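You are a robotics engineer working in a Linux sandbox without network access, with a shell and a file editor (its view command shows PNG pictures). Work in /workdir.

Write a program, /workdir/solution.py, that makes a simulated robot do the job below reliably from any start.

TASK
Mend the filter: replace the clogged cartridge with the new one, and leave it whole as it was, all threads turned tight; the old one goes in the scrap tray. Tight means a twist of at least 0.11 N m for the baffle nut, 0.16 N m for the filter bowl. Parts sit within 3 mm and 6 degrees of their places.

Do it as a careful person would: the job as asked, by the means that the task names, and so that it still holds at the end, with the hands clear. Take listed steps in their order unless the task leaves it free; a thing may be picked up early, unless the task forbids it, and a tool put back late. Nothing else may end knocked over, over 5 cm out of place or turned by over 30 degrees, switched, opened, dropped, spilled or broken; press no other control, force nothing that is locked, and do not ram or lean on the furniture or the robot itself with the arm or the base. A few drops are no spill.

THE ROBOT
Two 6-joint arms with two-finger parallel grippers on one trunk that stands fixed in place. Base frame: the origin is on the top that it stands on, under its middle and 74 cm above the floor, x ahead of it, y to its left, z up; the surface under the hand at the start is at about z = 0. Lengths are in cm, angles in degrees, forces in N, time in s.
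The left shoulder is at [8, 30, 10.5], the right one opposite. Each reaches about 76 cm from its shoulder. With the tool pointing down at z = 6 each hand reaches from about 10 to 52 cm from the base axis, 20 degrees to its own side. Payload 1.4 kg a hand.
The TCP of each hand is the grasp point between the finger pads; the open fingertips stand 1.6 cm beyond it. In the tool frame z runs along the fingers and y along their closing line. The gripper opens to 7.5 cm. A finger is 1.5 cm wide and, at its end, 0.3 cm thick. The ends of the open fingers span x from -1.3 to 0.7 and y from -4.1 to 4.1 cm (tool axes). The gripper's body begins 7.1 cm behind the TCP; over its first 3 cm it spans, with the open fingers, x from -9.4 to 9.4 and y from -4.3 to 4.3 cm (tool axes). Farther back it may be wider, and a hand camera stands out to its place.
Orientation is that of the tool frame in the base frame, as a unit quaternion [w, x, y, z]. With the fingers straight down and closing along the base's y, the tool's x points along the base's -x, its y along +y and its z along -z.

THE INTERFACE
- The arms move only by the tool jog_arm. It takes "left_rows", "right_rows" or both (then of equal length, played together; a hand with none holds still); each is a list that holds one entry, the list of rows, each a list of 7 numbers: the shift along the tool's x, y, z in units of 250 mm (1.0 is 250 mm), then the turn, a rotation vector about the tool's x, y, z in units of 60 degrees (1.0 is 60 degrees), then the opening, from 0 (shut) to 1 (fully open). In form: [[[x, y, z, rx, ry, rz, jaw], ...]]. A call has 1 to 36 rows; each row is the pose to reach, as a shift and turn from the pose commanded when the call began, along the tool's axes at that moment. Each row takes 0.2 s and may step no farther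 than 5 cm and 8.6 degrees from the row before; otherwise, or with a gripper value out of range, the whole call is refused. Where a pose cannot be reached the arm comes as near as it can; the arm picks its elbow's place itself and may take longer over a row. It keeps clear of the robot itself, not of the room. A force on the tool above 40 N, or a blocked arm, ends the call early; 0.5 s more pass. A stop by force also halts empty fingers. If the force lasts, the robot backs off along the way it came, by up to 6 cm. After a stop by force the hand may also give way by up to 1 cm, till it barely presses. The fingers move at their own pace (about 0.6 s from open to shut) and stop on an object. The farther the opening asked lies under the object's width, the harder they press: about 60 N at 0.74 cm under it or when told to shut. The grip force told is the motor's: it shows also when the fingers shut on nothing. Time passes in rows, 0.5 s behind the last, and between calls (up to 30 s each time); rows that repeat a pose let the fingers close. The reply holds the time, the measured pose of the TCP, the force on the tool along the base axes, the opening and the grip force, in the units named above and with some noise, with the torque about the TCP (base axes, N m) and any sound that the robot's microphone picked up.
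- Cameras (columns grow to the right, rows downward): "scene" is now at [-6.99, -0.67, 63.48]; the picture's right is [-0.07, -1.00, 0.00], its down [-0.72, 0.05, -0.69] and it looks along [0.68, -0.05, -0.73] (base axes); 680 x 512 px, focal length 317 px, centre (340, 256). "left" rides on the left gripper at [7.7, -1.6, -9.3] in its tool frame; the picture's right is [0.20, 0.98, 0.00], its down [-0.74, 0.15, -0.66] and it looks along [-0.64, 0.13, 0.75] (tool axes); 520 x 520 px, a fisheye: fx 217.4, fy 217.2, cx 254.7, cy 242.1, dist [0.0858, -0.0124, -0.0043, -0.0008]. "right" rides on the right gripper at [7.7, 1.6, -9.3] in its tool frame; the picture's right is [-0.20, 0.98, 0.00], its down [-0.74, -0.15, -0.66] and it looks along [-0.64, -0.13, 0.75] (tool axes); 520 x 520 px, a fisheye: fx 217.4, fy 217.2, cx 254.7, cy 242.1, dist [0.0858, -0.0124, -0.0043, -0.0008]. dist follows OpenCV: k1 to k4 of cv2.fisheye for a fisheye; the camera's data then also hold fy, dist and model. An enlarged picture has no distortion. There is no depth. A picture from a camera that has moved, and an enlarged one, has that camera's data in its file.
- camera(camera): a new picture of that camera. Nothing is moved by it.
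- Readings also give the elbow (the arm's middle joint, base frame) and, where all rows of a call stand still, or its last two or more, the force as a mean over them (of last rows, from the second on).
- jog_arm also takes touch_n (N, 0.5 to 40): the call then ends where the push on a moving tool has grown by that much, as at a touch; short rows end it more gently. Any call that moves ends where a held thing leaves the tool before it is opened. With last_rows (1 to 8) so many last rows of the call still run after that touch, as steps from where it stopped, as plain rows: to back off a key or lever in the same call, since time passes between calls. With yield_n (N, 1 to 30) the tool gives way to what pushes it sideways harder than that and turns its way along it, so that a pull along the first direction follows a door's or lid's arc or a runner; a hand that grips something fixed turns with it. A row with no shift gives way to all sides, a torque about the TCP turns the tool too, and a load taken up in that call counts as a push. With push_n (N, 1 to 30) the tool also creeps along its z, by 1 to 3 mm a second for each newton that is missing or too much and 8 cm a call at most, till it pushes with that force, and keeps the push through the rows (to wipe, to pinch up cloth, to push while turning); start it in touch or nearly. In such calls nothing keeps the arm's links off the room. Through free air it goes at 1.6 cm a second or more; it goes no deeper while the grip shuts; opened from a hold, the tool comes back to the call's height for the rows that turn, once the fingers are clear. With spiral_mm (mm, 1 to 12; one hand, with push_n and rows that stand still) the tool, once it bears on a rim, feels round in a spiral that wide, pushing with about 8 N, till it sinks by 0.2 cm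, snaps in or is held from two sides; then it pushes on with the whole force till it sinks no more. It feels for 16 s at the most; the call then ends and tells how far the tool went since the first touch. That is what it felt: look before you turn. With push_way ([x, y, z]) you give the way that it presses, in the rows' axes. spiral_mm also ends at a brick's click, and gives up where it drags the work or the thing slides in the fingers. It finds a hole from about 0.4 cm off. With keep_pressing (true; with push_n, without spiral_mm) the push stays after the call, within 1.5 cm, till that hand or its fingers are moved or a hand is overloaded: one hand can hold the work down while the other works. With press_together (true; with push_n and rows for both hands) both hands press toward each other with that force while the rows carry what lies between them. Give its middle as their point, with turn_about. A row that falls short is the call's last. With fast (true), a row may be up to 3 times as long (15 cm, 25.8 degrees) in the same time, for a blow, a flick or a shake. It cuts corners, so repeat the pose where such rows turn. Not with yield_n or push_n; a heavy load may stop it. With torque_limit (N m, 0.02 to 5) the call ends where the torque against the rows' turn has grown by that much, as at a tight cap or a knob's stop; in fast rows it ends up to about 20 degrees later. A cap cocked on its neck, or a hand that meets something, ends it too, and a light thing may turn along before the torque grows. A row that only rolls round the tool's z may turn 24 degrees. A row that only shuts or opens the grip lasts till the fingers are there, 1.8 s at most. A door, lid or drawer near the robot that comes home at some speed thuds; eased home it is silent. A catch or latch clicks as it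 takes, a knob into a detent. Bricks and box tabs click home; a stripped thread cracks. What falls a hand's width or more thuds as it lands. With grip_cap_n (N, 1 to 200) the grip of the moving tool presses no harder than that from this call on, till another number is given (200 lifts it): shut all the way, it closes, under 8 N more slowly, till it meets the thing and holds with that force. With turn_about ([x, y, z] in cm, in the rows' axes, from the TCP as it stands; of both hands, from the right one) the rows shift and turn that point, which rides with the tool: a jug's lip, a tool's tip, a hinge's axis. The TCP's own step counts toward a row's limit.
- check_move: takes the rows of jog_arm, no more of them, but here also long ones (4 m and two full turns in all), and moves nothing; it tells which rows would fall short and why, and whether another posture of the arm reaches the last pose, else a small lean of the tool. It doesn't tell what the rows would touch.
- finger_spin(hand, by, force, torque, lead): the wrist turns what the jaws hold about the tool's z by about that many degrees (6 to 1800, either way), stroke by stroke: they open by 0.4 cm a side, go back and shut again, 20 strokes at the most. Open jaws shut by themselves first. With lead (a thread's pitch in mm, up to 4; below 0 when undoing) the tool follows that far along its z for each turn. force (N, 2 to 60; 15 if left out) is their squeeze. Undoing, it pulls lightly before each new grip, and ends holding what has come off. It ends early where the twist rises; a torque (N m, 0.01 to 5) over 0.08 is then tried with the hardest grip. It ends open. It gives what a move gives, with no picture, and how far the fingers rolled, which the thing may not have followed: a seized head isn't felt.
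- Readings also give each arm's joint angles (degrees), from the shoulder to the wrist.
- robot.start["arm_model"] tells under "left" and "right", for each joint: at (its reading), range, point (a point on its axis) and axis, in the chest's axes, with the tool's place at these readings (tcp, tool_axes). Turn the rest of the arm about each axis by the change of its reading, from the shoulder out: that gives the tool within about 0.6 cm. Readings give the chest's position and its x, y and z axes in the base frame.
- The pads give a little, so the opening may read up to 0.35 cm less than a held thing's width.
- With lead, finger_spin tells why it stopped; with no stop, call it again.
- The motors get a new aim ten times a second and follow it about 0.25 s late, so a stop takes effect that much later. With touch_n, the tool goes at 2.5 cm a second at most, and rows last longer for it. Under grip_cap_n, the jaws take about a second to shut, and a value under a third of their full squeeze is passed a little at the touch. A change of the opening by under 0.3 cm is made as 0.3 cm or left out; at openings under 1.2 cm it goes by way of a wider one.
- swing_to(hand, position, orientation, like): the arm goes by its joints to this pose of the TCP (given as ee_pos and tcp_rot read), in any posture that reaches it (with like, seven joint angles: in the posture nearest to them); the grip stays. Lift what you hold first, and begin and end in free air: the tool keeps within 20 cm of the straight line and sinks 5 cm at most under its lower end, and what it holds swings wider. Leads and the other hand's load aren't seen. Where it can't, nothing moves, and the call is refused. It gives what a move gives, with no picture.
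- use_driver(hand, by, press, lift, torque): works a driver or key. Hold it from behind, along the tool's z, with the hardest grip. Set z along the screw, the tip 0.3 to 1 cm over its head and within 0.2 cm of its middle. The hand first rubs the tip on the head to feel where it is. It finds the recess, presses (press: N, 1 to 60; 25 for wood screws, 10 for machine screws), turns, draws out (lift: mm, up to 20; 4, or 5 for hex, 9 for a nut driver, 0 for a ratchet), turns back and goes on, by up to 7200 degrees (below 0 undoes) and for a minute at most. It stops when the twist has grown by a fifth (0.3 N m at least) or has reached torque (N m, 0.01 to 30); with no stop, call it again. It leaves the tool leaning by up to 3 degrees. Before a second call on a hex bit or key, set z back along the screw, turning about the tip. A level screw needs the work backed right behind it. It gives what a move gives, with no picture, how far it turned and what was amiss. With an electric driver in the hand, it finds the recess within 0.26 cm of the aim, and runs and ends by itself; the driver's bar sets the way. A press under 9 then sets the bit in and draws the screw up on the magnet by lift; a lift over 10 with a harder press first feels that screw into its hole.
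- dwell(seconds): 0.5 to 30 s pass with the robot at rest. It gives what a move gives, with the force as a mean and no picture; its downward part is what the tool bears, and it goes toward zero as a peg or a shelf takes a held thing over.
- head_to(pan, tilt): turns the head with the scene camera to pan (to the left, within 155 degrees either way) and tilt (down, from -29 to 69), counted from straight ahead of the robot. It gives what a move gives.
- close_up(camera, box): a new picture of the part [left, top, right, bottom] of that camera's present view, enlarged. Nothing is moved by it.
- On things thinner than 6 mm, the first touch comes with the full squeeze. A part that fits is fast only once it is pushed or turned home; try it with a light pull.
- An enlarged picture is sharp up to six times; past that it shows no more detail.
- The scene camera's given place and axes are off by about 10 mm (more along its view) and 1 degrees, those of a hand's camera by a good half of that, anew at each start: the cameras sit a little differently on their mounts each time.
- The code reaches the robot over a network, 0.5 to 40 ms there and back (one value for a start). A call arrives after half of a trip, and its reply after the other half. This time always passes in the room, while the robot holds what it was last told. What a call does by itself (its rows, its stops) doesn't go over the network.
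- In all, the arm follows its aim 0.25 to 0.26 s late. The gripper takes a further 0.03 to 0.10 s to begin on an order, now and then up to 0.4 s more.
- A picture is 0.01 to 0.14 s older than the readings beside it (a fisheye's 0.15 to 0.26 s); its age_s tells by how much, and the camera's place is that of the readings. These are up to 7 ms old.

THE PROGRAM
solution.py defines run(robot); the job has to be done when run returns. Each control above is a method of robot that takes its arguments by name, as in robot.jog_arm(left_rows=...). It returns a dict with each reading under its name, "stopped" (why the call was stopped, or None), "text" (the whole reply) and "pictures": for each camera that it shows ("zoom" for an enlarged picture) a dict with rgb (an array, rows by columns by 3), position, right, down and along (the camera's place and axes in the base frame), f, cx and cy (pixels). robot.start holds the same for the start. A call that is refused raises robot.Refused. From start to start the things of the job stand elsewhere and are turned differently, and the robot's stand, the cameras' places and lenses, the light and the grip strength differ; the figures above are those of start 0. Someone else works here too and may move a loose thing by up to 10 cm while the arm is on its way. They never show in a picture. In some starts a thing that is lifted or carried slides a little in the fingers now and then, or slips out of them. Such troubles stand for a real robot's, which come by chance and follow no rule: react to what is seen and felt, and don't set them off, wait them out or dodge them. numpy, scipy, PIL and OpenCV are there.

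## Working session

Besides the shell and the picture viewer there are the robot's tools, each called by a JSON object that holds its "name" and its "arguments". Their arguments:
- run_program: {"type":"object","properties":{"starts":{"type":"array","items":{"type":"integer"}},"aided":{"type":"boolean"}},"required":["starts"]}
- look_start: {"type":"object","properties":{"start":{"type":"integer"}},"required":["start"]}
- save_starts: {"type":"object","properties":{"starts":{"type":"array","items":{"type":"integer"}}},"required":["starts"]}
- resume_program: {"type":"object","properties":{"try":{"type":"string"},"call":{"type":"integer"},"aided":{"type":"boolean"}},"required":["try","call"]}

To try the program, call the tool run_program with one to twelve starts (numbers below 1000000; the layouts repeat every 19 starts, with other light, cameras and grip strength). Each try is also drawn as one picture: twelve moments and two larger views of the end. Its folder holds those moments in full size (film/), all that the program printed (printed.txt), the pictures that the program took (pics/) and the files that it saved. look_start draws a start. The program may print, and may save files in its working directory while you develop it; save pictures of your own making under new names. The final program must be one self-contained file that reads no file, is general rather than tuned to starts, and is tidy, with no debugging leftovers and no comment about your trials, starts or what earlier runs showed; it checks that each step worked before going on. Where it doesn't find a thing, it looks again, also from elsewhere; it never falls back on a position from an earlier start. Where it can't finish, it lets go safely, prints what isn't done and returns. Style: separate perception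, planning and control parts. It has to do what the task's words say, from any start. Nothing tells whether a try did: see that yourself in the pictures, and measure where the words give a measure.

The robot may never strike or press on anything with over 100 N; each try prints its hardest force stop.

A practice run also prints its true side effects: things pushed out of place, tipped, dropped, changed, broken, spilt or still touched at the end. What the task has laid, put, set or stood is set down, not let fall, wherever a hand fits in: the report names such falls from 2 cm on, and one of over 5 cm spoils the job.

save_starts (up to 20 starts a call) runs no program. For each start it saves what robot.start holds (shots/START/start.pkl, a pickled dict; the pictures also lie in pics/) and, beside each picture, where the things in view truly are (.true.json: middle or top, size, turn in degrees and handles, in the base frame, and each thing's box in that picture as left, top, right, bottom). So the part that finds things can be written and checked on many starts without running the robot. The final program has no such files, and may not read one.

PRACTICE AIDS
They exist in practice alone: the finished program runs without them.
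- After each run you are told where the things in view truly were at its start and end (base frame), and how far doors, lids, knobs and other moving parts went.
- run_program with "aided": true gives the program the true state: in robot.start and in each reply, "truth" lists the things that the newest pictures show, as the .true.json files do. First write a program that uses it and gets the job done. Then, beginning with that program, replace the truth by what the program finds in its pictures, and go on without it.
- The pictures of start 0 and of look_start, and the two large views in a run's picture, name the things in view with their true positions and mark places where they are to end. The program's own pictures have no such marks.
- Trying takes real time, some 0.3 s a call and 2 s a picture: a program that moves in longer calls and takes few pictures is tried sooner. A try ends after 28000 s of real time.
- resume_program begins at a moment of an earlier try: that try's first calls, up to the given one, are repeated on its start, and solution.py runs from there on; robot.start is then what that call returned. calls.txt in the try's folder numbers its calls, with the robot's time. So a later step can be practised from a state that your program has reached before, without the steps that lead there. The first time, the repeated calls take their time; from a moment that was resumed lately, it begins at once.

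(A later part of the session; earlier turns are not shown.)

```bash
cd /workdir; wc -l src/*.py dev/*.py; cat dev/build.sh; cat src/a_head.py src/b_view.py
```

```text
   89 src/a_head.py
  218 src/b_view.py
  186 src/c_part.py
   72 src/d_arm.py
   28 src/dbg.py
  142 src/e_hand.py
   42 dev/board.py
   14 dev/data.py
   30 dev/exp1.py
   33 dev/exp2.py
   21 dev/exp3.py
   22 dev/exp4.py
   30 dev/exp5.py
   21 dev/exp6.py
   74 dev/exp_base.py
   41 dev/kin.py
   13 dev/mont.py
   10 dev/pick.py
    9 dev/showlog.py
   10 dev/t1.py
   23 dev/t10.py
   21 dev/t11.py
   13 dev/t12.py
   20 dev/t13.py
   14 dev/t14.py
   13 dev/t2.py
   23 dev/t3.py
   56 dev/t4.py
   13 dev/t5.py
   49 dev/t6.py
   29 dev/t7.py
   19 dev/t8.py
   12 dev/t9.py
   41 dev/tips.py
   35 dev/vis.py
 1486 total
#!/bin/bash
cd /workdir/src
cat [a-y]_*.py dbg.py "${@/#//workdir/dev/}" > /workdir/solution.py
python3 -m py_compile /workdir/solution.py
"""Replaces the clogged cartridge of the air filter on the service board.

Lengths are in cm and angles in degrees unless a name says otherwise.  Poses are
4 x 4 matrices in the board frame: its origin lies on the table under the filter,
x runs to the board's far edge and z up.
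"""
from dataclasses import dataclass
from functools import cached_property
from itertools import product

import cv2
import numpy as np
from scipy.ndimage import gaussian_filter, map_coordinates
from scipy.spatial.transform import Rotation

BOARD_HALF = (11.0, 25.0)
BOARD_TOP = 0.8
TRAY_HALF = (5.5, 4.25)
TRAY_HEIGHT = 2.8
TRAY_FLOOR = 0.4
FULL_OPENING = 7.5
FINGERTIP = np.array([0.52, 3.9, 1.44])   # the corner of an open finger that its camera sees
FINGER_SECTIONS = [(1.7, -0.7, 0.45), (-1.0, -3.2, 1.4), (-3.2, -6.0, 2.2), (-5.4, -9.5, 2.9)]   # z, back x, thickness
UP = np.array([0.0, 0.0, 1.0])


class Trouble(Exception):
    """A step of the job that did not work."""


# ---------------------------------------------------------------- geometry

def rotation(rotvec):
    return cv2.Rodrigues(np.asarray(rotvec, float))[0]


def rotvec_of(matrix):
    return Rotation.from_matrix(matrix[:3, :3]).as_rotvec()


def pose(position=(0, 0, 0), axes=None):
    matrix = np.eye(4)
    matrix[:3, 3] = position
    if axes is not None:
        matrix[:3, :3] = axes
    return matrix


def inverse(matrix):
    return pose(-matrix[:3, 3] @ matrix[:3, :3], matrix[:3, :3].T)


def transform(matrix, points):
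    return np.asarray(points, float) @ matrix[:3, :3].T + matrix[:3, 3]


def unit(vectors):
    return vectors / np.maximum(np.linalg.norm(vectors, axis=-1, keepdims=True), 1e-12)


def nudged(matrix, step):
    """The pose shifted by step[:3] and turned in place by step[3:] (radians)."""
    return pose(matrix[:3, 3] + step[:3], rotation(step[3:]) @ matrix[:3, :3])


def difference(goal, start):
    """The step that nudges start to goal."""
    return np.r_[goal[:3, 3] - start[:3, 3], rotvec_of(goal[:3, :3] @ start[:3, :3].T)]


def raised(matrix, height):
    return pose(height * UP) @ matrix


def turned(matrix, point, rotvec_deg):
    """The pose turned about an axis through a point."""
    turn = rotation(np.radians(rotvec_deg))
    return pose(point - turn @ point, turn) @ matrix


def tool_pose(position, yaw, lean=0.0):
    """Fingers down, the camera behind the heading yaw, the tips leaning out along it."""
    axes = rotation(np.radians(yaw) * UP) @ np.diag([-1.0, 1.0, -1.0])
    return pose(position, axes @ rotation([0.0, -np.radians(lean), 0.0]))


def cross_matrix(v):
    return np.array([[0, -v[2], v[1]], [v[2], 0, -v[0]], [-v[1], v[0], 0]])


# -------------------------------------------------------------- perception

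class View:
    """A picture with its camera's model and pose."""

    def __init__(self, picture, camera_pose=None):
        self.rgb = picture["rgb"]
        self.focal = np.array([picture["f"], picture.get("fy", picture["f"])])
        self.centre = np.array([picture["cx"], picture["cy"]]) - 0.5
        self.dist = picture.get("dist")
        axes = np.array([picture["right"], picture["down"], picture["along"]]).T
        self.told = pose(picture["position"], Rotation.from_matrix(axes).as_matrix())
        self.pose = self.told if camera_pose is None else camera_pose
        self.smooth = gaussian_filter(self.rgb.astype(np.float32), (0.8, 0.8, 0)) + 4
        self.hidden = cv2.dilate(np.uint8(self.smooth.max(axis=-1) < 10), np.ones((7, 7))) > 0
        self.board_colour = None

    def pixels(self, in_camera):
        if self.dist is None:
            flat = in_camera[..., :2] / np.maximum(in_camera[..., 2:], 1e-3)
        else:
            radius = np.hypot(in_camera[..., 0], in_camera[..., 1]) + 1e-9
            angle = np.arctan2(radius, in_camera[..., 2])
            bend = np.polyval([*self.dist[::-1], 1.0], np.minimum(angle, 1.4) ** 2)
            flat = in_camera[..., :2] * (angle * bend / radius)[..., None]
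        return flat * self.focal + self.centre

    def project(self, points, camera_pose=None):
        camera_pose = self.pose if camera_pose is None else camera_pose
        return self.pixels(transform(inverse(camera_pose), points))

    def sample(self, pixels):
        """Smoothed colours at these pixels; black outside the picture."""
        where = [pixels[..., 1], pixels[..., 0]]
        return np.stack([map_coordinates(self.smooth[..., c], where, order=1, cval=4.0)
                         for c in range(3)], axis=-1)

    def hide(self, points):
        """Leaves what lies behind the hull of these points out of all fits."""
        pixels = np.int32(np.round(np.clip(self.project(points), -4000, 4000)))
        self.hidden |= cv2.fillConvexPoly(np.zeros(self.hidden.shape, np.uint8), cv2.convexHull(pixels), 1) > 0

    def hide_fingers(self, tool, opening):
        for side in (-1, 1):
            sections = [[(x, side * (opening / 2 + y), z) for x in (back, 0.8) for y in (-0.05, thick)]
                        for z, back, thick in FINGER_SECTIONS]
            for near, far in zip(sections, sections[1:]):
                self.hide(transform(tool, near + far))

    def measure_board_colour(self):
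        pixels = self.project(plane_grid((0, 0), 10, 24, BOARD_TOP, 1.0).reshape(-1, 3))
        is_open = map_coordinates(self.hidden, pixels.T[::-1], order=0, cval=1) == 0
        return np.median(self.sample(pixels[is_open]), axis=0)

    @cached_property
    def tones(self):
        """How light and how warm each pixel is, compared with the board; NaN where hidden."""
        colours = self.smooth / self.board_colour
        tones = np.float32(np.stack([np.log(colours).mean(axis=-1), warmth(colours)], axis=-1))
        tones[self.hidden] = np.nan
        return tones

    def resample(self, points):
        """The picture as it falls on a grid of points."""
        pixels = self.project(points).astype(np.float32)
        return cv2.remap(self.smooth, pixels[..., 0], pixels[..., 1], cv2.INTER_LINEAR,
                         borderValue=(4, 4, 4))


def warmth(colours):
    """About 0 on the board, below -0.4 on the blue table, above 0.7 on the yellow tray."""
    return np.log(colours[..., 0] / colours[..., 2])


def plane_grid(centre, half_x, half_y, height, step):
    x, y = np.meshgrid(np.arange(-half_x, half_x + step / 2, step),
                       np.arange(-half_y, half_y + step / 2, step), indexing="ij")
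    return np.stack([centre[0] + x, centre[1] + y, np.full_like(x, height)], axis=-1)


def rectangle(half, height, step):
    """Points along the sides of a level rectangle, and the outward direction at each."""
    points, outward = [], []
    for axis, sign in product((0, 1), (-1, 1)):
        along = np.arange(-half[1 - axis] + step, half[1 - axis] - 0.8 * step, step)
        side = np.full((len(along), 3), height)
        side[:, axis], side[:, 1 - axis] = sign * half[axis], along
        points.append(side)
        outward.append(np.tile(sign * np.eye(3)[axis], (len(along), 1)))
    return np.vstack(points), np.vstack(outward)


def image_normals(view, points, outward, tangents):
    """Where edge points fall in the picture, and the outward normal of the edge there."""
    pixels = view.project(points)
    along = unit(view.project(points + 0.01 * tangents) - pixels)
    normals = np.c_[along[:, 1], -along[:, 0]]
    away = ((view.project(points + 0.01 * outward) - pixels) * normals).sum(axis=1)
    return pixels, normals * np.where(away < 0, -1.0, 1.0)[:, None]


def peak_offsets(strength, offsets):
    """For each row: the offset of its highest peak, between samples, and that peak's height."""
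    rows = np.arange(len(strength))
    best = strength[:, 1:-1].argmax(axis=1) + 1
    before, top, after = (strength[rows, best + k] for k in (-1, 0, 1))
    shift = 0.5 * (before - after) / np.minimum(before - 2 * top + after, -1e-6)
    is_peak = (before > 0) & (after > 0) & (top >= before) & (top >= after)
    return offsets[best] + np.clip(shift, -1, 1) * (offsets[1] - offsets[0]), top * is_peak


def robust_step(residuals, size, scale, stiffness):
    """One Gauss-Newton step that discounts outliers; also the residuals and the information."""
    now = residuals(np.zeros(size))
    slopes = np.array([(residuals(1e-4 * e) - now) / 1e-4 for e in np.eye(size)]).T
    weights = 1 / (1 + (now / scale) ** 2)
    information = slopes.T @ (slopes * weights[:, None]) + np.diag(stiffness)
    return -np.linalg.solve(information, slopes.T @ (weights * now)), now, information


def locate_camera(view, reach):
    """Sets the view's pose from the board's edges, sought up to reach pixels away.

    Returns the covariance of that pose, or None if the edges were not found.
    """
    points, outward = rectangle(BOARD_HALF, BOARD_TOP, 0.5)
    tangents = np.cross(UP, outward)
    spans = [span for span in (36, 24, 14, 8) if span <= reach] + [5, 3, 3]
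    for span in spans:
        pixels, normals = image_normals(view, points, outward, tangents)
        offsets = np.arange(-span - 4, span + 4.1, 0.5)
        colours = view.sample(pixels[:, None] + offsets[:, None] * normals[:, None])
        tint, lit = warmth(colours), colours.max(axis=-1) > 22
        inner, outer = tint[:, :-12], tint[:, 12:]
        is_rim = ((inner > -0.25) & (inner < 0.5) & (outer < inner - 0.22)
                  & lit[:, :-12] & lit[:, 12:])
        fall = (colours[:, 5:-7, 0] - colours[:, 7:-5, 0]) * is_rim
        found, height = peak_offsets(fall, offsets[6:-6])
        seen = height > 4
        if seen.sum() < 40:
            return None
        targets = (pixels + found[:, None] * normals)[seen]

        def misses(step):
            moved = view.project(points[seen], nudged(view.pose, step))
            return ((moved - targets) * normals[seen]).sum(axis=1)

        for scale in (span / 2, span / 4, span / 8):
            step, miss, information = robust_step(misses, 6, scale, [1] * 3 + [100] * 3)
            view.pose = nudged(view.pose, step)
    if (np.abs(miss) < 0.5).sum() < max(40, 0.6 * seen.sum()):
        return None
    return 0.3 ** 2 * np.linalg.inv(information)


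def find_board(view):
    """The board's pose in the robot's base frame, from a picture of the scene camera."""
    step, centre = 0.5, (36.0, 0.0)
    tint = np.clip(warmth(view.resample(plane_grid(centre, 40, 60, BOARD_TOP, step))), -0.5, -0.1)
    points, outward = rectangle(BOARD_HALF, BOARD_TOP, 0.5)
    best = (-np.inf, None)
    for yaw in np.arange(-30, 31, 3):
        turn = rotation(np.radians(yaw) * UP)
        kernel = np.zeros((101, 131), np.float32)
        for side in (-1, 1):
            cells = np.round((points + side * outward) @ turn.T / step).astype(int)
            np.add.at(kernel, (cells[:, 0] + 50, cells[:, 1] + 65), -side)
        score = cv2.filter2D(tint, -1, kernel)
        i, j = np.unravel_index(score.argmax(), score.shape)
        if score[i, j] > best[0]:
            best = (score[i, j], pose([centre[0] - 40 + i * step, -60 + j * step, 0], turn))
    view.pose = inverse(best[1]) @ view.told
    if locate_camera(view, 14) is None:
        return None
    tilted = view.told @ inverse(view.pose)
    sight = tilted[:3, 3] - view.told[:3, 3]
    foot = view.told[:3, 3] - sight * view.told[2, 3] / sight[2]
    return pose(foot, rotation(np.arctan2(tilted[1, 0], tilted[0, 0]) * UP))


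def find_camera_mount(view):
    """The hand camera's pose on the tool, from the tips of the open fingers.

    The view's pose must be the nominal mount.  Returns None if the tips do not agree.
    """
    camera, middle = view.pose[:3, 3], FINGERTIP * [1, 0, 1]
    across = np.array([0.0, 1.0, 0.0])
    onward = np.cross(across, unit((middle - camera) * [1, 0, 1]))
    a, b = np.meshgrid(np.arange(-256, 256) * 0.025, np.arange(80, -88, -1) * 0.025)
    grid = middle + a[..., None] * across + b[..., None] * onward
    brightness = view.resample(grid).max(axis=-1)
    sights = []
    for half in (np.s_[:, :256], np.s_[:, 256:]):
        patch = brightness[half]
        level = (np.percentile(patch[-25:], 12) + np.median(patch[:70])) / 2
        for _ in range(2):
            dark = cv2.morphologyEx(np.uint8(patch < level), cv2.MORPH_OPEN, np.ones((5, 5)))
            count, labels = cv2.connectedComponents(dark)
            sizes = np.bincount(labels[-1], minlength=count)[1:]
            if not sizes.any():
                return None
            rows, columns = np.nonzero(labels == sizes.argmax() + 1)
            top = rows.min()
            tip, shank = rows < top + 8, (rows > top + 10) & (rows < top + 25)
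            column = int(columns[tip].mean())
            if top < 15 or not shank.any() or not 15 <= column <= 240:
                return None
            level = (np.median(patch[rows[shank], columns[shank]])
                     + np.median(patch[top - 14:top - 5, column - 15:column + 15])) / 2
        sights.append(unit(grid[half][rows[tip], columns[tip]].mean(axis=0) - camera))
    tips = [FINGERTIP * [1, -1, 1], FINGERTIP]
    crosswise = [np.eye(3) - np.outer(sight, sight) for sight in sights]
    place = np.linalg.solve(sum(crosswise), sum(m @ tip for m, tip in zip(crosswise, tips)))
    if np.linalg.norm(crosswise[0] @ (place - tips[0])) > 0.09 or np.linalg.norm(place - camera) > 3:
        return None
    return pose(place, view.pose[:3, :3])
```

```bash
cd /workdir; cat src/c_part.py src/d_arm.py
```

```text
# A tone: how light and how warm a surface is beside the board, and the spread of each.
BLUE = (-0.55, -0.8, 0.3, 0.25)
CLEAR = (0.0, -0.26, 0.3, 0.1)
BLACK = (-1.15, -0.42, 0.3, 0.3)
BROWN = (-0.65, 0.25, 0.35, 0.15)
WHITE = (0.4, -0.08, 0.3, 0.06)
YELLOW = (-0.35, 0.8, 0.6, 0.28)
ANY = (0.0, 0.0, np.inf, np.inf)
EDGE_CONTRAST = (0.1, 0.06)


@dataclass(frozen=True, eq=False)
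class Part:
    """A round part: cylinders (radius, foot, top, tone) on its own z axis, and how it is held."""
    name: str
    cylinders: tuple
    seat: float             # the height of its foot in the finished filter
    hold: float             # how far above its foot it is gripped
    depth: float            # how far beyond the TCP the fingers take it
    width: float            # the opening that the gripper reads on it
    squeeze: float          # N
    bore: float = 0.0       # the radius of a hole in its top that shows as an edge

    @property
    def radius(self):
        return max(cylinder[0] for cylinder in self.cylinders)

    @property
    def height(self):
        return max(cylinder[2] for cylinder in self.cylinders)

    def rims(self):
        """Points round the foot and the top of each cylinder."""
        angles = np.linspace(0, 2 * np.pi, 12, endpoint=False)
        return np.array([(radius * np.cos(angle), radius * np.sin(angle), height)
                         for radius, foot, top, _ in self.cylinders for height in (foot, top) for angle in angles])

    def outline(self, eyes):
        """The silhouette seen from each eye: points, the outward directions, the tones inside."""
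        points, outward, tones = [], [], []
        bearing = np.arctan2(eyes[:, 1:2], eyes[:, 0:1])
        distance, level = np.hypot(eyes[:, 1:2], eyes[:, 0:1]), eyes[:, 2:]
        spread = np.linspace(-0.94, 0.94, 14)

        def add(radius, angles, heights, sideways, upward, tone):
            angles, heights, upward = np.broadcast_arrays(bearing + angles, heights, upward)
            cos, sin = np.cos(angles), np.sin(angles)
            points.append(np.stack([radius * cos, radius * sin, heights], axis=-1))
            outward.append(np.stack([sideways * cos, sideways * sin, upward], axis=-1))
            tones.extend([tone] * angles.shape[1])

        for radius, foot, top, tone in self.cylinders:
            graze = np.arccos(np.minimum(radius / distance, 0.999))
            count = int(np.clip(5 * (top - foot) / radius, 1, 12))
            for side in (-1, 1):
                add(radius, side * graze, foot + (top - foot) * (np.arange(count) + 0.5) / count, 1, 0, tone)
            for height, upward in ((foot, -1), (top, 1)):
                if height in (0, self.height):
                    is_cap_seen = upward * (level - height) > 0
                    angles = np.where(is_cap_seen, np.pi + spread * (np.pi - graze), spread * graze)
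                    add(radius, angles, height, 1, upward, tone)
        add(radius, spread * graze, self.height, 1, -1, ANY)
        if self.bore:
            add(self.bore, np.linspace(0, 2 * np.pi, 14, endpoint=False), self.height, -1, 0, tone)
        return np.concatenate(points, axis=1), np.concatenate(outward, axis=1), np.array(tones)


class Tray:
    """The scrap tray, an open box with its long side along its own x."""
    name = "scrap tray"
    height = TRAY_HEIGHT
    radius = TRAY_HALF[0]

    @staticmethod
    def outline(eyes):
        points, outward = rectangle(TRAY_HALF, 0.0, 1.0)
        is_far = ((eyes[:, None] - points) * outward).sum(axis=-1, keepdims=True) < 0
        points = points + np.where(is_far, TRAY_HEIGHT * UP, -0.3 * outward)
        return points, outward + (2 * is_far - 1) * UP, np.tile(YELLOW, (len(outward), 1))


GUARD = Part("bowl guard", ((2.6, 0.0, 5.8, BLUE),),
             seat=5.0, hold=4.6, depth=0.0, width=5.1, squeeze=30)
BOWL = Part("filter bowl", ((1.97, 0.0, 0.6, CLEAR), (2.2, 0.6, 6.3, CLEAR),
                            (0.66, 8.15, 8.6, BLACK), (0.38, 8.6, 9.4, BLACK)),
            seat=4.3, hold=4.2, depth=0.0, width=4.3, squeeze=25)
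NUT = Part("baffle nut", ((1.6, 0.0, 0.3, BLACK), (1.22, 0.3, 1.5, BLACK)),
           seat=8.3, hold=1.15, depth=1.1, width=2.4, squeeze=28)
OLD = Part("clogged cartridge", ((1.3, 0.0, 3.4, BROWN),),
           seat=4.9, hold=2.3, depth=0.6, width=2.55, squeeze=15)
NEW = Part("new cartridge", ((1.3, 0.0, 3.4, WHITE),),
           seat=4.9, hold=2.3, depth=0.6, width=2.55, squeeze=15, bore=0.75)
TRAY = Tray()


def outline_scores(view, part, poses, gap, edges=0.0):
    """For each pose of the part: how well its outline shows, from -1 to 1.

    The tones are compared gap centimetres inside and outside the outline.  edges is the
    share that any edge along the outline earns, whatever its tones.
    """
    to_camera = inverse(view.pose) @ poses
    turns, shifts = to_camera[:, :3, :3], to_camera[:, :3, 3]
    points, outward, tones = part.outline(-np.einsum("nij,ni->nj", turns, shifts))
    points = points @ turns.transpose(0, 2, 1) + shifts[:, None]
    outward, sight = outward @ turns.transpose(0, 2, 1), unit(points)
    outward = unit(outward - sight * (outward * sight).sum(axis=-1, keepdims=True))

    def tones_at(direction):
        pixels = np.float32(view.pixels(points + gap * direction))
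        return cv2.remap(view.tones, pixels, None, cv2.INTER_LINEAR, borderValue=(np.nan, np.nan))

    def unlikeness(seen):
        return np.minimum(np.linalg.norm((seen - tones[:, :2]) / tones[:, 2:], axis=-1), 3.0)

    inside, outside = tones_at(-outward), tones_at(outward)
    contrast = np.tanh(unlikeness(outside) - unlikeness(inside))
    if edges:
        along = np.cross(sight, outward)
        across, lengthwise = (np.linalg.norm(change / EDGE_CONTRAST, axis=-1)
                              for change in (outside - inside, tones_at(along) - tones_at(-along)))
        sharpness = (across - lengthwise) / (across + 1)
        contrast = (1 - edges) * contrast + edges * sharpness
    return np.nansum(contrast, axis=1) / np.maximum(np.isfinite(contrast).sum(axis=1), 0.6 * len(tones))


def fit_part(view, part, start, spans, pivot=(0, 0, 0), edges=0.4):
    """The pose near start where the part's outline shows best, and its score.

    spans tells how far it may lie off along its own axes and be turned about them.
    """
    spans = np.array(spans, float)
    lever = np.array([1, 1, 1, *[np.radians(max(part.height / 2, part.radius))] * 3])
    pixel = np.linalg.norm(start[:3, 3] - view.pose[:3, 3]) / view.focal[0]
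    finest = max(0.05, 0.02 * part.radius, 1.3 * pixel)
    chance = np.random.default_rng(0)
    steps = np.vstack([0 * spans, chance.uniform(-1, 1, (300 * np.count_nonzero(spans), 6)) * spans])
    for gap in np.maximum([0.2, 0.15, 0.11, 0.08, 0.06, 0, 0, 0], finest):
        poses = np.tile(np.eye(4), (len(steps), 1, 1))
        poses[:, :3, :3] = Rotation.from_rotvec(steps[:, 3:], degrees=True).as_matrix()
        poses[:, :3, 3] = steps[:, :3] + pivot - poses[:, :3, :3] @ pivot
        poses = start @ poses
        scores = outline_scores(view, part, poses, gap, edges)
        order = np.argsort(-scores)
        best = steps[order[:24]]
        scatter = np.cov(best.T) + np.diag((spans > 0) * (0.15 * gap / lever) ** 2)
        fresh = best[chance.integers(0, 12, 300)] + chance.multivariate_normal(np.zeros(6), scatter, 300)
        steps = np.vstack([best, 0 * spans, np.clip(fresh, -spans, spans)])
    return poses[order[0]], scores[order[0]]


def search_part(view, part, stances, spots):
    """The best pose of the part in one of these stances on one of these spots, and its score."""
    candidates = []
    for stance in stances:
        poses = np.tile(stance, (len(spots), 1, 1))
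        poses[:, :3, 3] += spots
        scores = outline_scores(view, part, poses, 0.25 * np.sqrt(part.radius))
        candidates += [(scores[k], poses[k]) for k in np.argsort(-scores)[:4]]
    candidates.sort(key=lambda candidate: -candidate[0])
    fits = [fit_part(view, part, start, level_spans(part, start, 0.6)) for _, start in candidates[:4]]
    return max(fits, key=lambda fit: fit[1])


def level_spans(part, part_pose, shift):
    """The spans of a fit in which the part only slides and turns on what it rests on."""
    upward = np.abs(part_pose[2, :3]) > 0.7
    shows_turn = part is TRAY or not upward[2]
    return [*(shift * ~upward), *(12 * upward * shows_turn)]


def head_rise(before, after):
    """How far the filter's head has risen between two pictures of one camera."""
    angles = np.linspace(-1.2, 1.2, 90) + np.arctan2(before.pose[1, 3], before.pose[0, 3])
    ring = np.c_[np.cos(angles), np.sin(angles), 0 * angles]
    ring *= 2.6 / np.abs(ring).max(axis=1, keepdims=True)
    wall = ring[:, None] + np.linspace(2.7, 4.4, 24)[:, None] * UP

    def texture(view, rise):
        light = np.log(view.resample(wall + rise * UP).sum(axis=-1))
        return unit((light - light.mean(axis=1, keepdims=True)).ravel())

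    rises = np.arange(-0.3, 1.0, 0.025)
    return rises[np.argmax([texture(before, 0) @ texture(after, rise) for rise in rises])]

# ---------------------------------------------------------------- planning

class Kinematics:
    """One arm's joints, placed in the board frame."""

    MOVING = [0, 1, 3, 4, 5, 6]

    def __init__(self, model, chest):
        self.home = np.radians(model["at"])[self.MOVING]
        self.low, self.high = np.radians(model["range"])[self.MOVING].T
        self.points = transform(chest, model["point"])[self.MOVING]
        self.axes = unit(np.array(model["axis"])[self.MOVING] @ chest[:3, :3].T)
        tool_axes = Rotation.from_matrix(np.array(model["tool_axes"]).T).as_matrix()
        self.tool = chest @ pose(model["tcp"], tool_axes)

    def forward(self, joints):
        """The tool's pose and the Jacobian at these joint angles (radians)."""
        link, points, axes = np.eye(4), np.empty((6, 3)), np.empty((6, 3))
        for i, (point, axis) in enumerate(zip(self.points, self.axes)):
            points[i], axes[i] = transform(link, point), link[:3, :3] @ axis
            turn = rotation(axis * (joints[i] - self.home[i]))
            link = link @ pose(point - turn @ point, turn)
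        tool = link @ self.tool
        return tool, np.vstack([np.cross(axes, tool[:3, 3] - points).T, axes.T])

    def solve(self, goal, joints):
        """The joint angles for a pose, from a guess and without regard to their ranges."""
        weights = np.array([1, 1, 1, 20, 20, 20])
        for _ in range(40):
            tool, jacobian = self.forward(joints)
            miss, jacobian = difference(goal, tool) * weights, jacobian * weights[:, None]
            if np.linalg.norm(miss) < 0.01:
                return joints
            step = jacobian.T @ np.linalg.solve(jacobian @ jacobian.T + 0.3 * np.eye(6), miss)
            joints = joints + step * min(1.0, 0.5 / np.abs(step).max())
        return None


class PoseError:
    """How far the tool truly lies from its reading: a Gaussian process over the postures."""

    def __init__(self):
        self.fixes = []
        self.weights = None

    @staticmethod
    def features(tool, jacobian):
        """How the tool's pose answers to errors of the joints and of the arm's stand."""
        stand = np.block([[np.eye(3), -cross_matrix(tool[:3, 3])], [np.zeros((3, 3)), np.eye(3)]])
        return jacobian, stand * [1.5, 1.5, 0.3, 0.005, 0.005, 0.02]

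    @staticmethod
    def kernel(a, b):
        (joints_a, (arm_a, stand_a), moves_a), (joints_b, (arm_b, stand_b), moves_b) = a, b
        gap = np.degrees(np.linalg.norm(joints_a - joints_b))
        spread = (2.0 ** 2 + 0.5 ** 2 * np.exp(-0.5 * (gap / 60) ** 2)
                  + 0.2 ** 2 * np.exp(-0.5 * (gap / 20) ** 2) * 0.85 ** abs(moves_a - moves_b))
        return spread * np.radians(1) ** 2 * arm_a @ arm_b.T + stand_a @ stand_b.T

    def learn(self, state, error, covariance):
        self.fixes = self.fixes[-29:] + [(state, error, covariance)]
        gram = np.block([[self.kernel(a[0], b[0]) + (a[2] if a is b else 0) for b in self.fixes]
                         for a in self.fixes])
        errors = np.concatenate([fix[1] for fix in self.fixes])
        self.weights = np.linalg.solve(gram, errors).reshape(-1, 6)

    def predict(self, state):
        if not self.fixes:
            return np.zeros(6)
        return sum(self.kernel(state, fix[0]) @ w for fix, w in zip(self.fixes, self.weights))
```

```bash
cd /workdir; cat src/e_hand.py src/dbg.py dev/exp_base.py dev/exp2.py dev/exp5.py dev/exp6.py
```

```text
# ----------------------------------------------------------------- control

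class Link:
    """Calls the robot and keeps its latest readings."""

    def __init__(self, robot):
        self.robot = robot
        self.readings = dict(robot.start)

    def call(self, control, **arguments):
        reply = getattr(self.robot, control)(**arguments)
        self.readings.update(reply)
        return reply


class Hand:
    """One arm, steered by where its camera says the tool truly is."""

    def __init__(self, link, side, board):
        self.link, self.side = link, side
        self.from_base = inverse(board)
        start = link.robot.start
        chest = pose(start["chest position"], np.array(start["chest axes"]).T)
        self.arm = Kinematics(start["arm_model"][side], self.from_base @ chest)
        self.error = PoseError()
        self.moves = 0
        self.opening = FULL_OPENING
        self.mount = inverse(self.read_pose()) @ self.from_base @ View(start["pictures"][side]).told
        self.aim = self.read_pose()

    def reading(self, name):
        return self.link.readings[f"{self.side}_{name}"]

    def joints(self):
        return np.radians(self.reading("joint angles"))[Kinematics.MOVING]

    def read_pose(self):
        w, x, y, z = self.reading("tcp_rot")
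        return self.from_base @ pose(self.reading("ee_pos"), Rotation.from_quat([x, y, z, w]).as_matrix())

    def state(self, joints):
        return joints, PoseError.features(*self.arm.forward(joints)), self.moves

    def pose(self):
        """Where the tool truly is."""
        return nudged(self.read_pose(), self.error.predict(self.state(self.joints())))

    def reading_for(self, goal, joints):
        """The reading and the joint angles at which the tool is truly at the goal."""
        for _ in range(2):
            reading = nudged(goal, -self.error.predict(self.state(joints)))
            solved = self.arm.solve(reading, joints)
            if solved is None:
                return reading, None
            joints = solved
        return reading, joints

    def picture(self):
        return self.link.call("camera", camera=self.side)["pictures"][self.side]

    def close_up(self, box):
        reply = self.link.call("close_up", camera=self.side, box=[int(v) for v in box])
        return reply["pictures"]["zoom"]

    def look(self):
        """Takes a picture and learns from the board in it where the tool truly is."""
        view = View(self.picture(), self.pose() @ self.mount)
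        covariance = locate_camera(view, 36 if len(self.error.fixes) < 2 else 8)
        if covariance is None:
            view.pose = self.pose() @ self.mount
            view.located = False
            return view
        tool = view.pose @ inverse(self.mount)
        lever = np.eye(6)
        lever[:3, 3:] = -cross_matrix(tool[:3, 3] - view.pose[:3, 3])
        noise = lever @ covariance @ lever.T + np.diag([0.015] * 3 + [0.001] * 3) ** 2
        error = difference(tool, self.read_pose())
        surprise = error - self.error.predict(self.state(self.joints()))
        debug("fix", "surprise", show(surprise), "sd", np.sqrt(np.diag(noise))[:3].round(2))
        view.located = len(self.error.fixes) < 1 or np.linalg.norm(surprise[:3]) < 1.2
        if view.located:
            self.error.learn(self.state(self.joints()), error, noise)
        else:
            view.pose = self.pose() @ self.mount
        return view

    def calibrate_mount(self):
        mount = find_camera_mount(View(self.close_up([135, 150, 375, 290]), self.mount))
        if mount is not None:
            debug("mount", (mount - self.mount)[:3, 3].round(2))
            self.mount = mount
        return mount is not None

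    def play(self, readings, opening=None, hold=2, **options):
        """Sends the tool through these poses of its reading, counted from its present aim."""
        if opening is not None:
            self.opening = opening
        rows = []
        for reading in readings:
            step = inverse(self.aim) @ reading
            rows.append([*map(float, step[:3, 3] / 25), *map(float, np.degrees(rotvec_of(step)) / 60),
                         self.opening / FULL_OPENING])
        rows += rows[-1:] * min(hold, 36 - len(rows))
        reply = self.link.call("jog_arm", **{f"{self.side}_rows": [rows]}, **options)
        self.moves += 1
        self.aim = self.read_pose() if reply["stopped"] else readings[-1]
        debug_play(self, rows, readings, reply, options)
        return reply

    def move(self, *goals, stride=2.0, opening=None, hold=2, free=True, **options):
        """Moves the tool on straight lines through true poses."""
        if free and np.linalg.norm(self.reading("ft_force")) < 7:
            self.aim = self.read_pose()
        joints = self.joints()
        start = nudged(self.aim, self.error.predict(self.state(joints)))
        readings = []
        for goal in goals:
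            step = difference(goal, start)
            count = int(max(np.linalg.norm(step[:3]) / stride, np.degrees(np.linalg.norm(step[3:])) / 6)) + 1
            for k in range(1, count + 1):
                reading, solved = self.reading_for(nudged(start, step * k / count), joints)
                joints = joints if solved is None else solved
                readings.append(reading)
            start = goal
        for first in range(0, len(readings), 32):
            last = first + 32 >= len(readings)
            reply = self.play(readings[first:first + 32], opening, hold if last else 0, **options)
            if reply["stopped"]:
                break
        return reply

    def settle(self, goal, within=0.08, degrees=0.5, tries=4):
        for _ in range(tries):
            miss = difference(goal, self.pose())
            if np.linalg.norm(miss[:3]) < within and np.degrees(np.linalg.norm(miss[3:])) < degrees:
                return
            self.move(goal)

    def set_jaws(self, opening, force=200, rows=1):
        return self.play([self.aim] * rows, opening, hold=0, grip_cap_n=force)


import pickle
LOG = []
def debug(*a):
    print(*a)
def show(step):
    return "[%.2f %.2f %.2f|%.1f %.1f %.1f]" % (*step[:3], *np.degrees(step[3:]))
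def show_pose(m):
    yaw = np.degrees(np.arctan2(-m[0, 1], m[1, 1]))
    t = rotation(np.radians(-yaw) * UP) @ m[:3, 2]
    return "[%.2f %.2f %.2f y%.0f l%.0f s%.0f]" % (*m[:3, 3], yaw, np.degrees(np.arcsin(t[0])), np.degrees(np.arcsin(t[1])))
def truth(link, *names):
    tr = link.readings.get("truth") or []
    c = next((t["centre"] for t in tr if t["name"] == "filter service board"), None)
    if c is not None: link.origin = np.array([c[0], c[1], 0])
    out = {}
    for t in tr:
        if t["name"] in names and "centre" in t:
            out[t["name"]] = (np.array(t["centre"]) - link.origin, t["yaw"], t["tilt"])
            print("   TRUE", t["name"], (np.array(t["centre"]) - link.origin).round(2), "y", t["yaw"], "t", t["tilt"], t["foot_top_z"])
    return out

def extras(reply):
    keep = [l for l in reply["text"].split("\n") if not l.startswith(("left_", "right_", "chest", "head pan", "left joints", "right joints", "t:", "stops so far"))]
    return " / ".join(keep)
def debug_play(h, rows, readings, reply, options):
    f = reply.get(h.side + "_mean force", h.reading("ft_force"))
    print(" ", h.side[0], "t%.0f" % reply["t"], len(rows), show_pose(h.pose()), "lag", show(difference(h.read_pose(), readings[-1])), "F %.0f %.0f %.1f" % tuple(f), "Tz", h.reading("torque")[2], "w", h.reading("gripper_width"), "%.0f" % h.reading("finger_force"), "j4 %.0f" % h.reading("joint angles")[4], extras(reply)[:150])

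ALL = ("bowl guard", "filter bowl", "baffle nut", "cartridge", "clogged cartridge", "filter head")
def begin(robot):
    link = Link(robot)
    truth(link)
    board = find_board(View(robot.start["pictures"]["scene"]))
    hands = {}
    for side, sgn in (("left", 1), ("right", -1)):
        hand = hands[side] = Hand(link, side, board)
        hand.move(tool_pose(hand.pose()[:3, 3] + [-3, 0, 5], 0, 20))
        hand.move(tool_pose([-13, sgn * 15, 17], 0, 15))
        print(hand.calibrate_mount())
        hand.look()
    return link, hands
def keep(link, hands):
    pickle.dump({s: (h.from_base, h.error.fixes, h.error.weights, h.mount, h.moves, h.opening, h.aim) for s, h in hands.items()}, open("state.pkl", "wb"))
def heading(hand, p):
    d = np.array(p)[:2] - hand.arm.points[0, :2]
    return np.degrees(np.arctan2(d[1], d[0]))
def snap(hand, name, box=(170, 110, 340, 280)):
    v = hand.look()
    z = hand.close_up(box)
    LOG.append(dict(name=name, fish={k: v_ for k, v_ in hand.link.readings["pictures"].items()}, view=v.rgb, pose=v.pose, zoom=z, tool=hand.pose(), mount=hand.mount, truth=hand.link.readings.get("truth"), origin=hand.link.origin, side=hand.side, width=hand.reading("gripper_width")))
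    pickle.dump(LOG, open("log.pkl", "wb"))
    print("SNAP", name, show_pose(hand.pose()))
    return v

def spin(hand, **kw):
    r = hand.link.call("finger_spin", hand=hand.side, **kw)
    hand.aim = hand.read_pose(); hand.opening = hand.reading("gripper_width")
    print("SPIN", kw, "t%.0f" % r["t"], show_pose(hand.pose()), "w", hand.reading("gripper_width"), hand.reading("finger_force"), hand.reading("torque"), extras(r))
    return r
def restore(robot, run, start):
    st = pickle.load(open(f"/workdir/runs/{run}/state.pkl", "rb"))
    s0 = pickle.load(open(f"/workdir/shots/{start}/start.pkl", "rb"))
    now = robot.start
    class R:  pass
    fake = R(); fake.start = s0
    link = Link(fake)
    hands = {}
    for s, (from_base, fixes, weights, mount, moves, opening, aim) in st.items():
        h = hands[s] = Hand(link, s, inverse(from_base))
        h.error.fixes, h.error.weights, h.mount, h.moves = fixes, weights, mount, moves
    link.robot = robot; link.readings.update(now)
    for h in hands.values():
        h.aim = h.read_pose(); h.opening = h.reading("gripper_width") if h.reading("finger_force") < 2 else 0
    import json
    tr = json.load(open(f"/workdir/shots/{start}/pics/000_scene.true.json"))
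    tr = tr if isinstance(tr, list) else tr["things"]
    link.origin = np.array(next(t["centre"] for t in tr if t["name"] == "filter service board")) * [1, 1, 0]
    return link, hands
def back(p, heading_, d, up=0):
    return pose([-d * np.cos(np.radians(heading_)), -d * np.sin(np.radians(heading_)), up]) @ p
def see(hand, part, start, spans, name="", zoom=None, pivot=(0,0,0)):
    pic = hand.picture() if zoom is None else hand.close_up(zoom)
    v = View(pic, hand.pose() @ hand.mount); v.hide_fingers(hand.pose(), hand.reading("gripper_width"))
    P, s = fit_part(v, part, start, spans, pivot)
    LOG.append(dict(name=name, pic=pic, tool=hand.pose(), mount=hand.mount, truth=hand.link.readings.get("truth"), origin=hand.link.origin, side=hand.side, width=hand.reading("gripper_width"), fit=P))
    pickle.dump(LOG, open("log.pkl", "wb"))
    print("SEE", name, part.name, show(difference(P, start)), "score %.2f" % s)
    return P
def both(link, plan, n=4, hold=2):
    args = {}
    for h, goal in plan:
        step = difference(goal, h.aim); rows = []
        for k in range(1, n + 1):
            st = inverse(h.aim) @ nudged(h.aim, step * k / n)
            rows.append([*map(float, st[:3, 3] / 25), *map(float, np.degrees(rotvec_of(st)) / 60), h.opening / FULL_OPENING])
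        args[h.side + "_rows"] = [rows + rows[-1:] * hold]
    reply = link.call("jog_arm", **args)
    for h, goal in plan:
        h.aim = h.read_pose() if reply["stopped"] else goal
        debug_play(h, rows, [goal], reply, {})
    return reply

def run(robot):
    link, hands = begin(robot)
    A, B = hands["left"], hands["right"]
    g = tool_pose([0, 0, 9.5], -70, 58)
    n = tool_pose([0, 0, 13.4], 110, 72) @ pose([0, 0, -0.3])
    seat = pose([0, 0, 5])
    B.move(tool_pose([-3, -10, 17], 80, 45)); B.look()
    B.move(back(n, 110, 3, 1))
    P = see(B, GUARD, seat, [1.2, 1.2, 1, 0, 0], "nipple far"); n1 = P @ inverse(seat) @ n
    B.move(n1, stride=1)
    P = see(B, GUARD, seat, [1.2, 1.2, 1, 0, 0], "nipple pre"); n1 = P @ inverse(seat) @ n
    B.settle(n1, 0.12, 1, 2)
    B.set_jaws(0, 25); B.picture(); truth(link, "filter head")
    A.move(tool_pose([-4, 10, 15], -50, 35)); A.look()
    A.move(back(g, -70, 5, 1))
    P = see(A, GUARD, seat, [1.2, 1.2, 1, 0, 0], "guard far"); g1 = P @ inverse(seat) @ g
    A.move(g1, stride=1)
    P = see(A, GUARD, seat, [1.2, 1.2, 1, 0, 0], "guard pre"); g1 = P @ inverse(seat) @ g
    A.settle(g1, 0.12, 1, 2); keep(link, hands)
    A.set_jaws(0)
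    see(A, GUARD, seat, [1.2, 1.2, 1, 8, 8], "both"); truth(link, "filter head", "bowl guard")
    a0, b0 = A.read_pose(), B.read_pose()
    for k in range(1, 16):
        ea, eb = difference(a0, A.read_pose()), difference(b0, B.read_pose())
        fa, fb = -A.reading("ft_force")[2], B.reading("ft_force")[2]
        ea[2] = 0.0 if k == 1 else 0.3
        eb[2] = -np.clip((fa + 6 - fb) * 0.15, 0, 1)
        both(link, [(A, nudged(A.aim, ea * [.7, .7, 1, .7, .7, .7])), (B, nudged(B.aim, eb * [.7, .7, 1, .7, .7, .7]))])
        A.picture(); t = truth(link, "filter head", "bowl guard")
        if "bowl guard" in t and t["bowl guard"][0][2] - t["filter head"][0][2] > 3.2: break
    see(A, GUARD, seat, [1.2, 1.2, 3, 8, 8], "pulled"); truth(link, "filter head", "bowl guard")
    keep(link, hands)
def yaw_of(m): return np.degrees(np.arctan2(-m[0, 1], m[1, 1]))
def arc(hand, z0, z1, y0, y1, lean, at=(0, 0), **kw):
    n = int(abs(y1 - y0) / 20) + 1
    return hand.move(*[tool_pose([*at, z0 + (z1 - z0) * k / n], y0 + (y1 - y0) * k / n, lean) for k in range(1, n + 1)], **kw)
def shot(hand, name, *names, box=(150, 100, 370, 320)):
    pic = hand.close_up(box)
    LOG.append(dict(name=name, pic=pic, tool=hand.pose(), mount=hand.mount, truth=hand.link.readings.get("truth"), origin=hand.link.origin, side=hand.side, width=hand.reading("gripper_width")))
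    pickle.dump(LOG, open("log.pkl", "wb"))
    print("SHOT", name); return truth(hand.link, *names)
G, BO, NU, OC, NC, HD = "bowl guard", "filter bowl", "baffle nut", "clogged cartridge", "cartridge", "filter head"
def tipped(p, depth): return p @ pose([0, 0, -depth])
def arc2(hand, z0, z1, y0, y1, lean, depth, at=(0, 0), **kw):
    n = int(abs(y1 - y0) / 20) + 1
    return hand.move(*[tipped(tool_pose([*at, z0 + (z1 - z0) * k / n], y0 + (y1 - y0) * k / n, lean), depth) for k in range(1, n + 1)], **kw)
def quiet():
    global debug_play, loud_play
    loud_play = debug_play
    debug_play = lambda *a: None
def loud():
    global debug_play
    debug_play = loud_play
def creep(A, z, lean, depth, limit, opening, force):
    for k in range(3):
        A.set_jaws(opening); arc2(A, z, z, yaw_of(A.pose()), 30, lean, depth); A.set_jaws(0, force)
        line = []
        for y in range(30, -90, -6):
            r = arc2(A, z, z, y, y - 6, lean, depth, free=False, hold=3)
            line.append("%.0f:%.2f" % (yaw_of(A.pose()), A.reading("torque")[2]) + (" " + extras(r) if extras(r) else ""))
            if A.reading("torque")[2] > limit: print(*line); return
        print(*line)
def rec(hand, name, pic, cam):
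    LOG.append(dict(name=name, pic=pic, tool=hand.pose(), mount=hand.mount, cam=cam, truth=hand.link.readings.get("truth"), origin=hand.link.origin, side=hand.side, width=hand.reading("gripper_width")))
def run(robot):
    global debug
    debug = lambda *a: None
    quiet()
    link, hands = begin(robot)
    for h in hands.values():
        v = h.look(); rec(h, "survey", link.readings["pictures"][h.side], v.pose)
    T = {}
    for e in LOG:
        for t in e["truth"]: T[t["name"]] = t
    c = np.array(T["cartridge"]["centre"]) - link.origin
    A = hands["left" if c[1] + link.origin[1] > 0 else "right"]
    A.move(tool_pose([A.pose()[0, 3], A.pose()[1, 3], 19], 0, 25), tool_pose([c[0], c[1], 19], heading(A, c), 25))
    v = A.look(); rec(A, "high", link.readings["pictures"][A.side], v.pose)
    rec(A, "high zoom", A.close_up([150, 40, 370, 260]), v.pose)
    A.move(tool_pose([0, 0, 18], heading(A, [0, 0]), 25))
    v = A.look(); rec(A, "filter", link.readings["pictures"][A.side], v.pose)
    rec(A, "filter zoom", A.close_up([150, 100, 370, 320]), v.pose)
    pickle.dump(LOG, open("log.pkl", "wb"))
```

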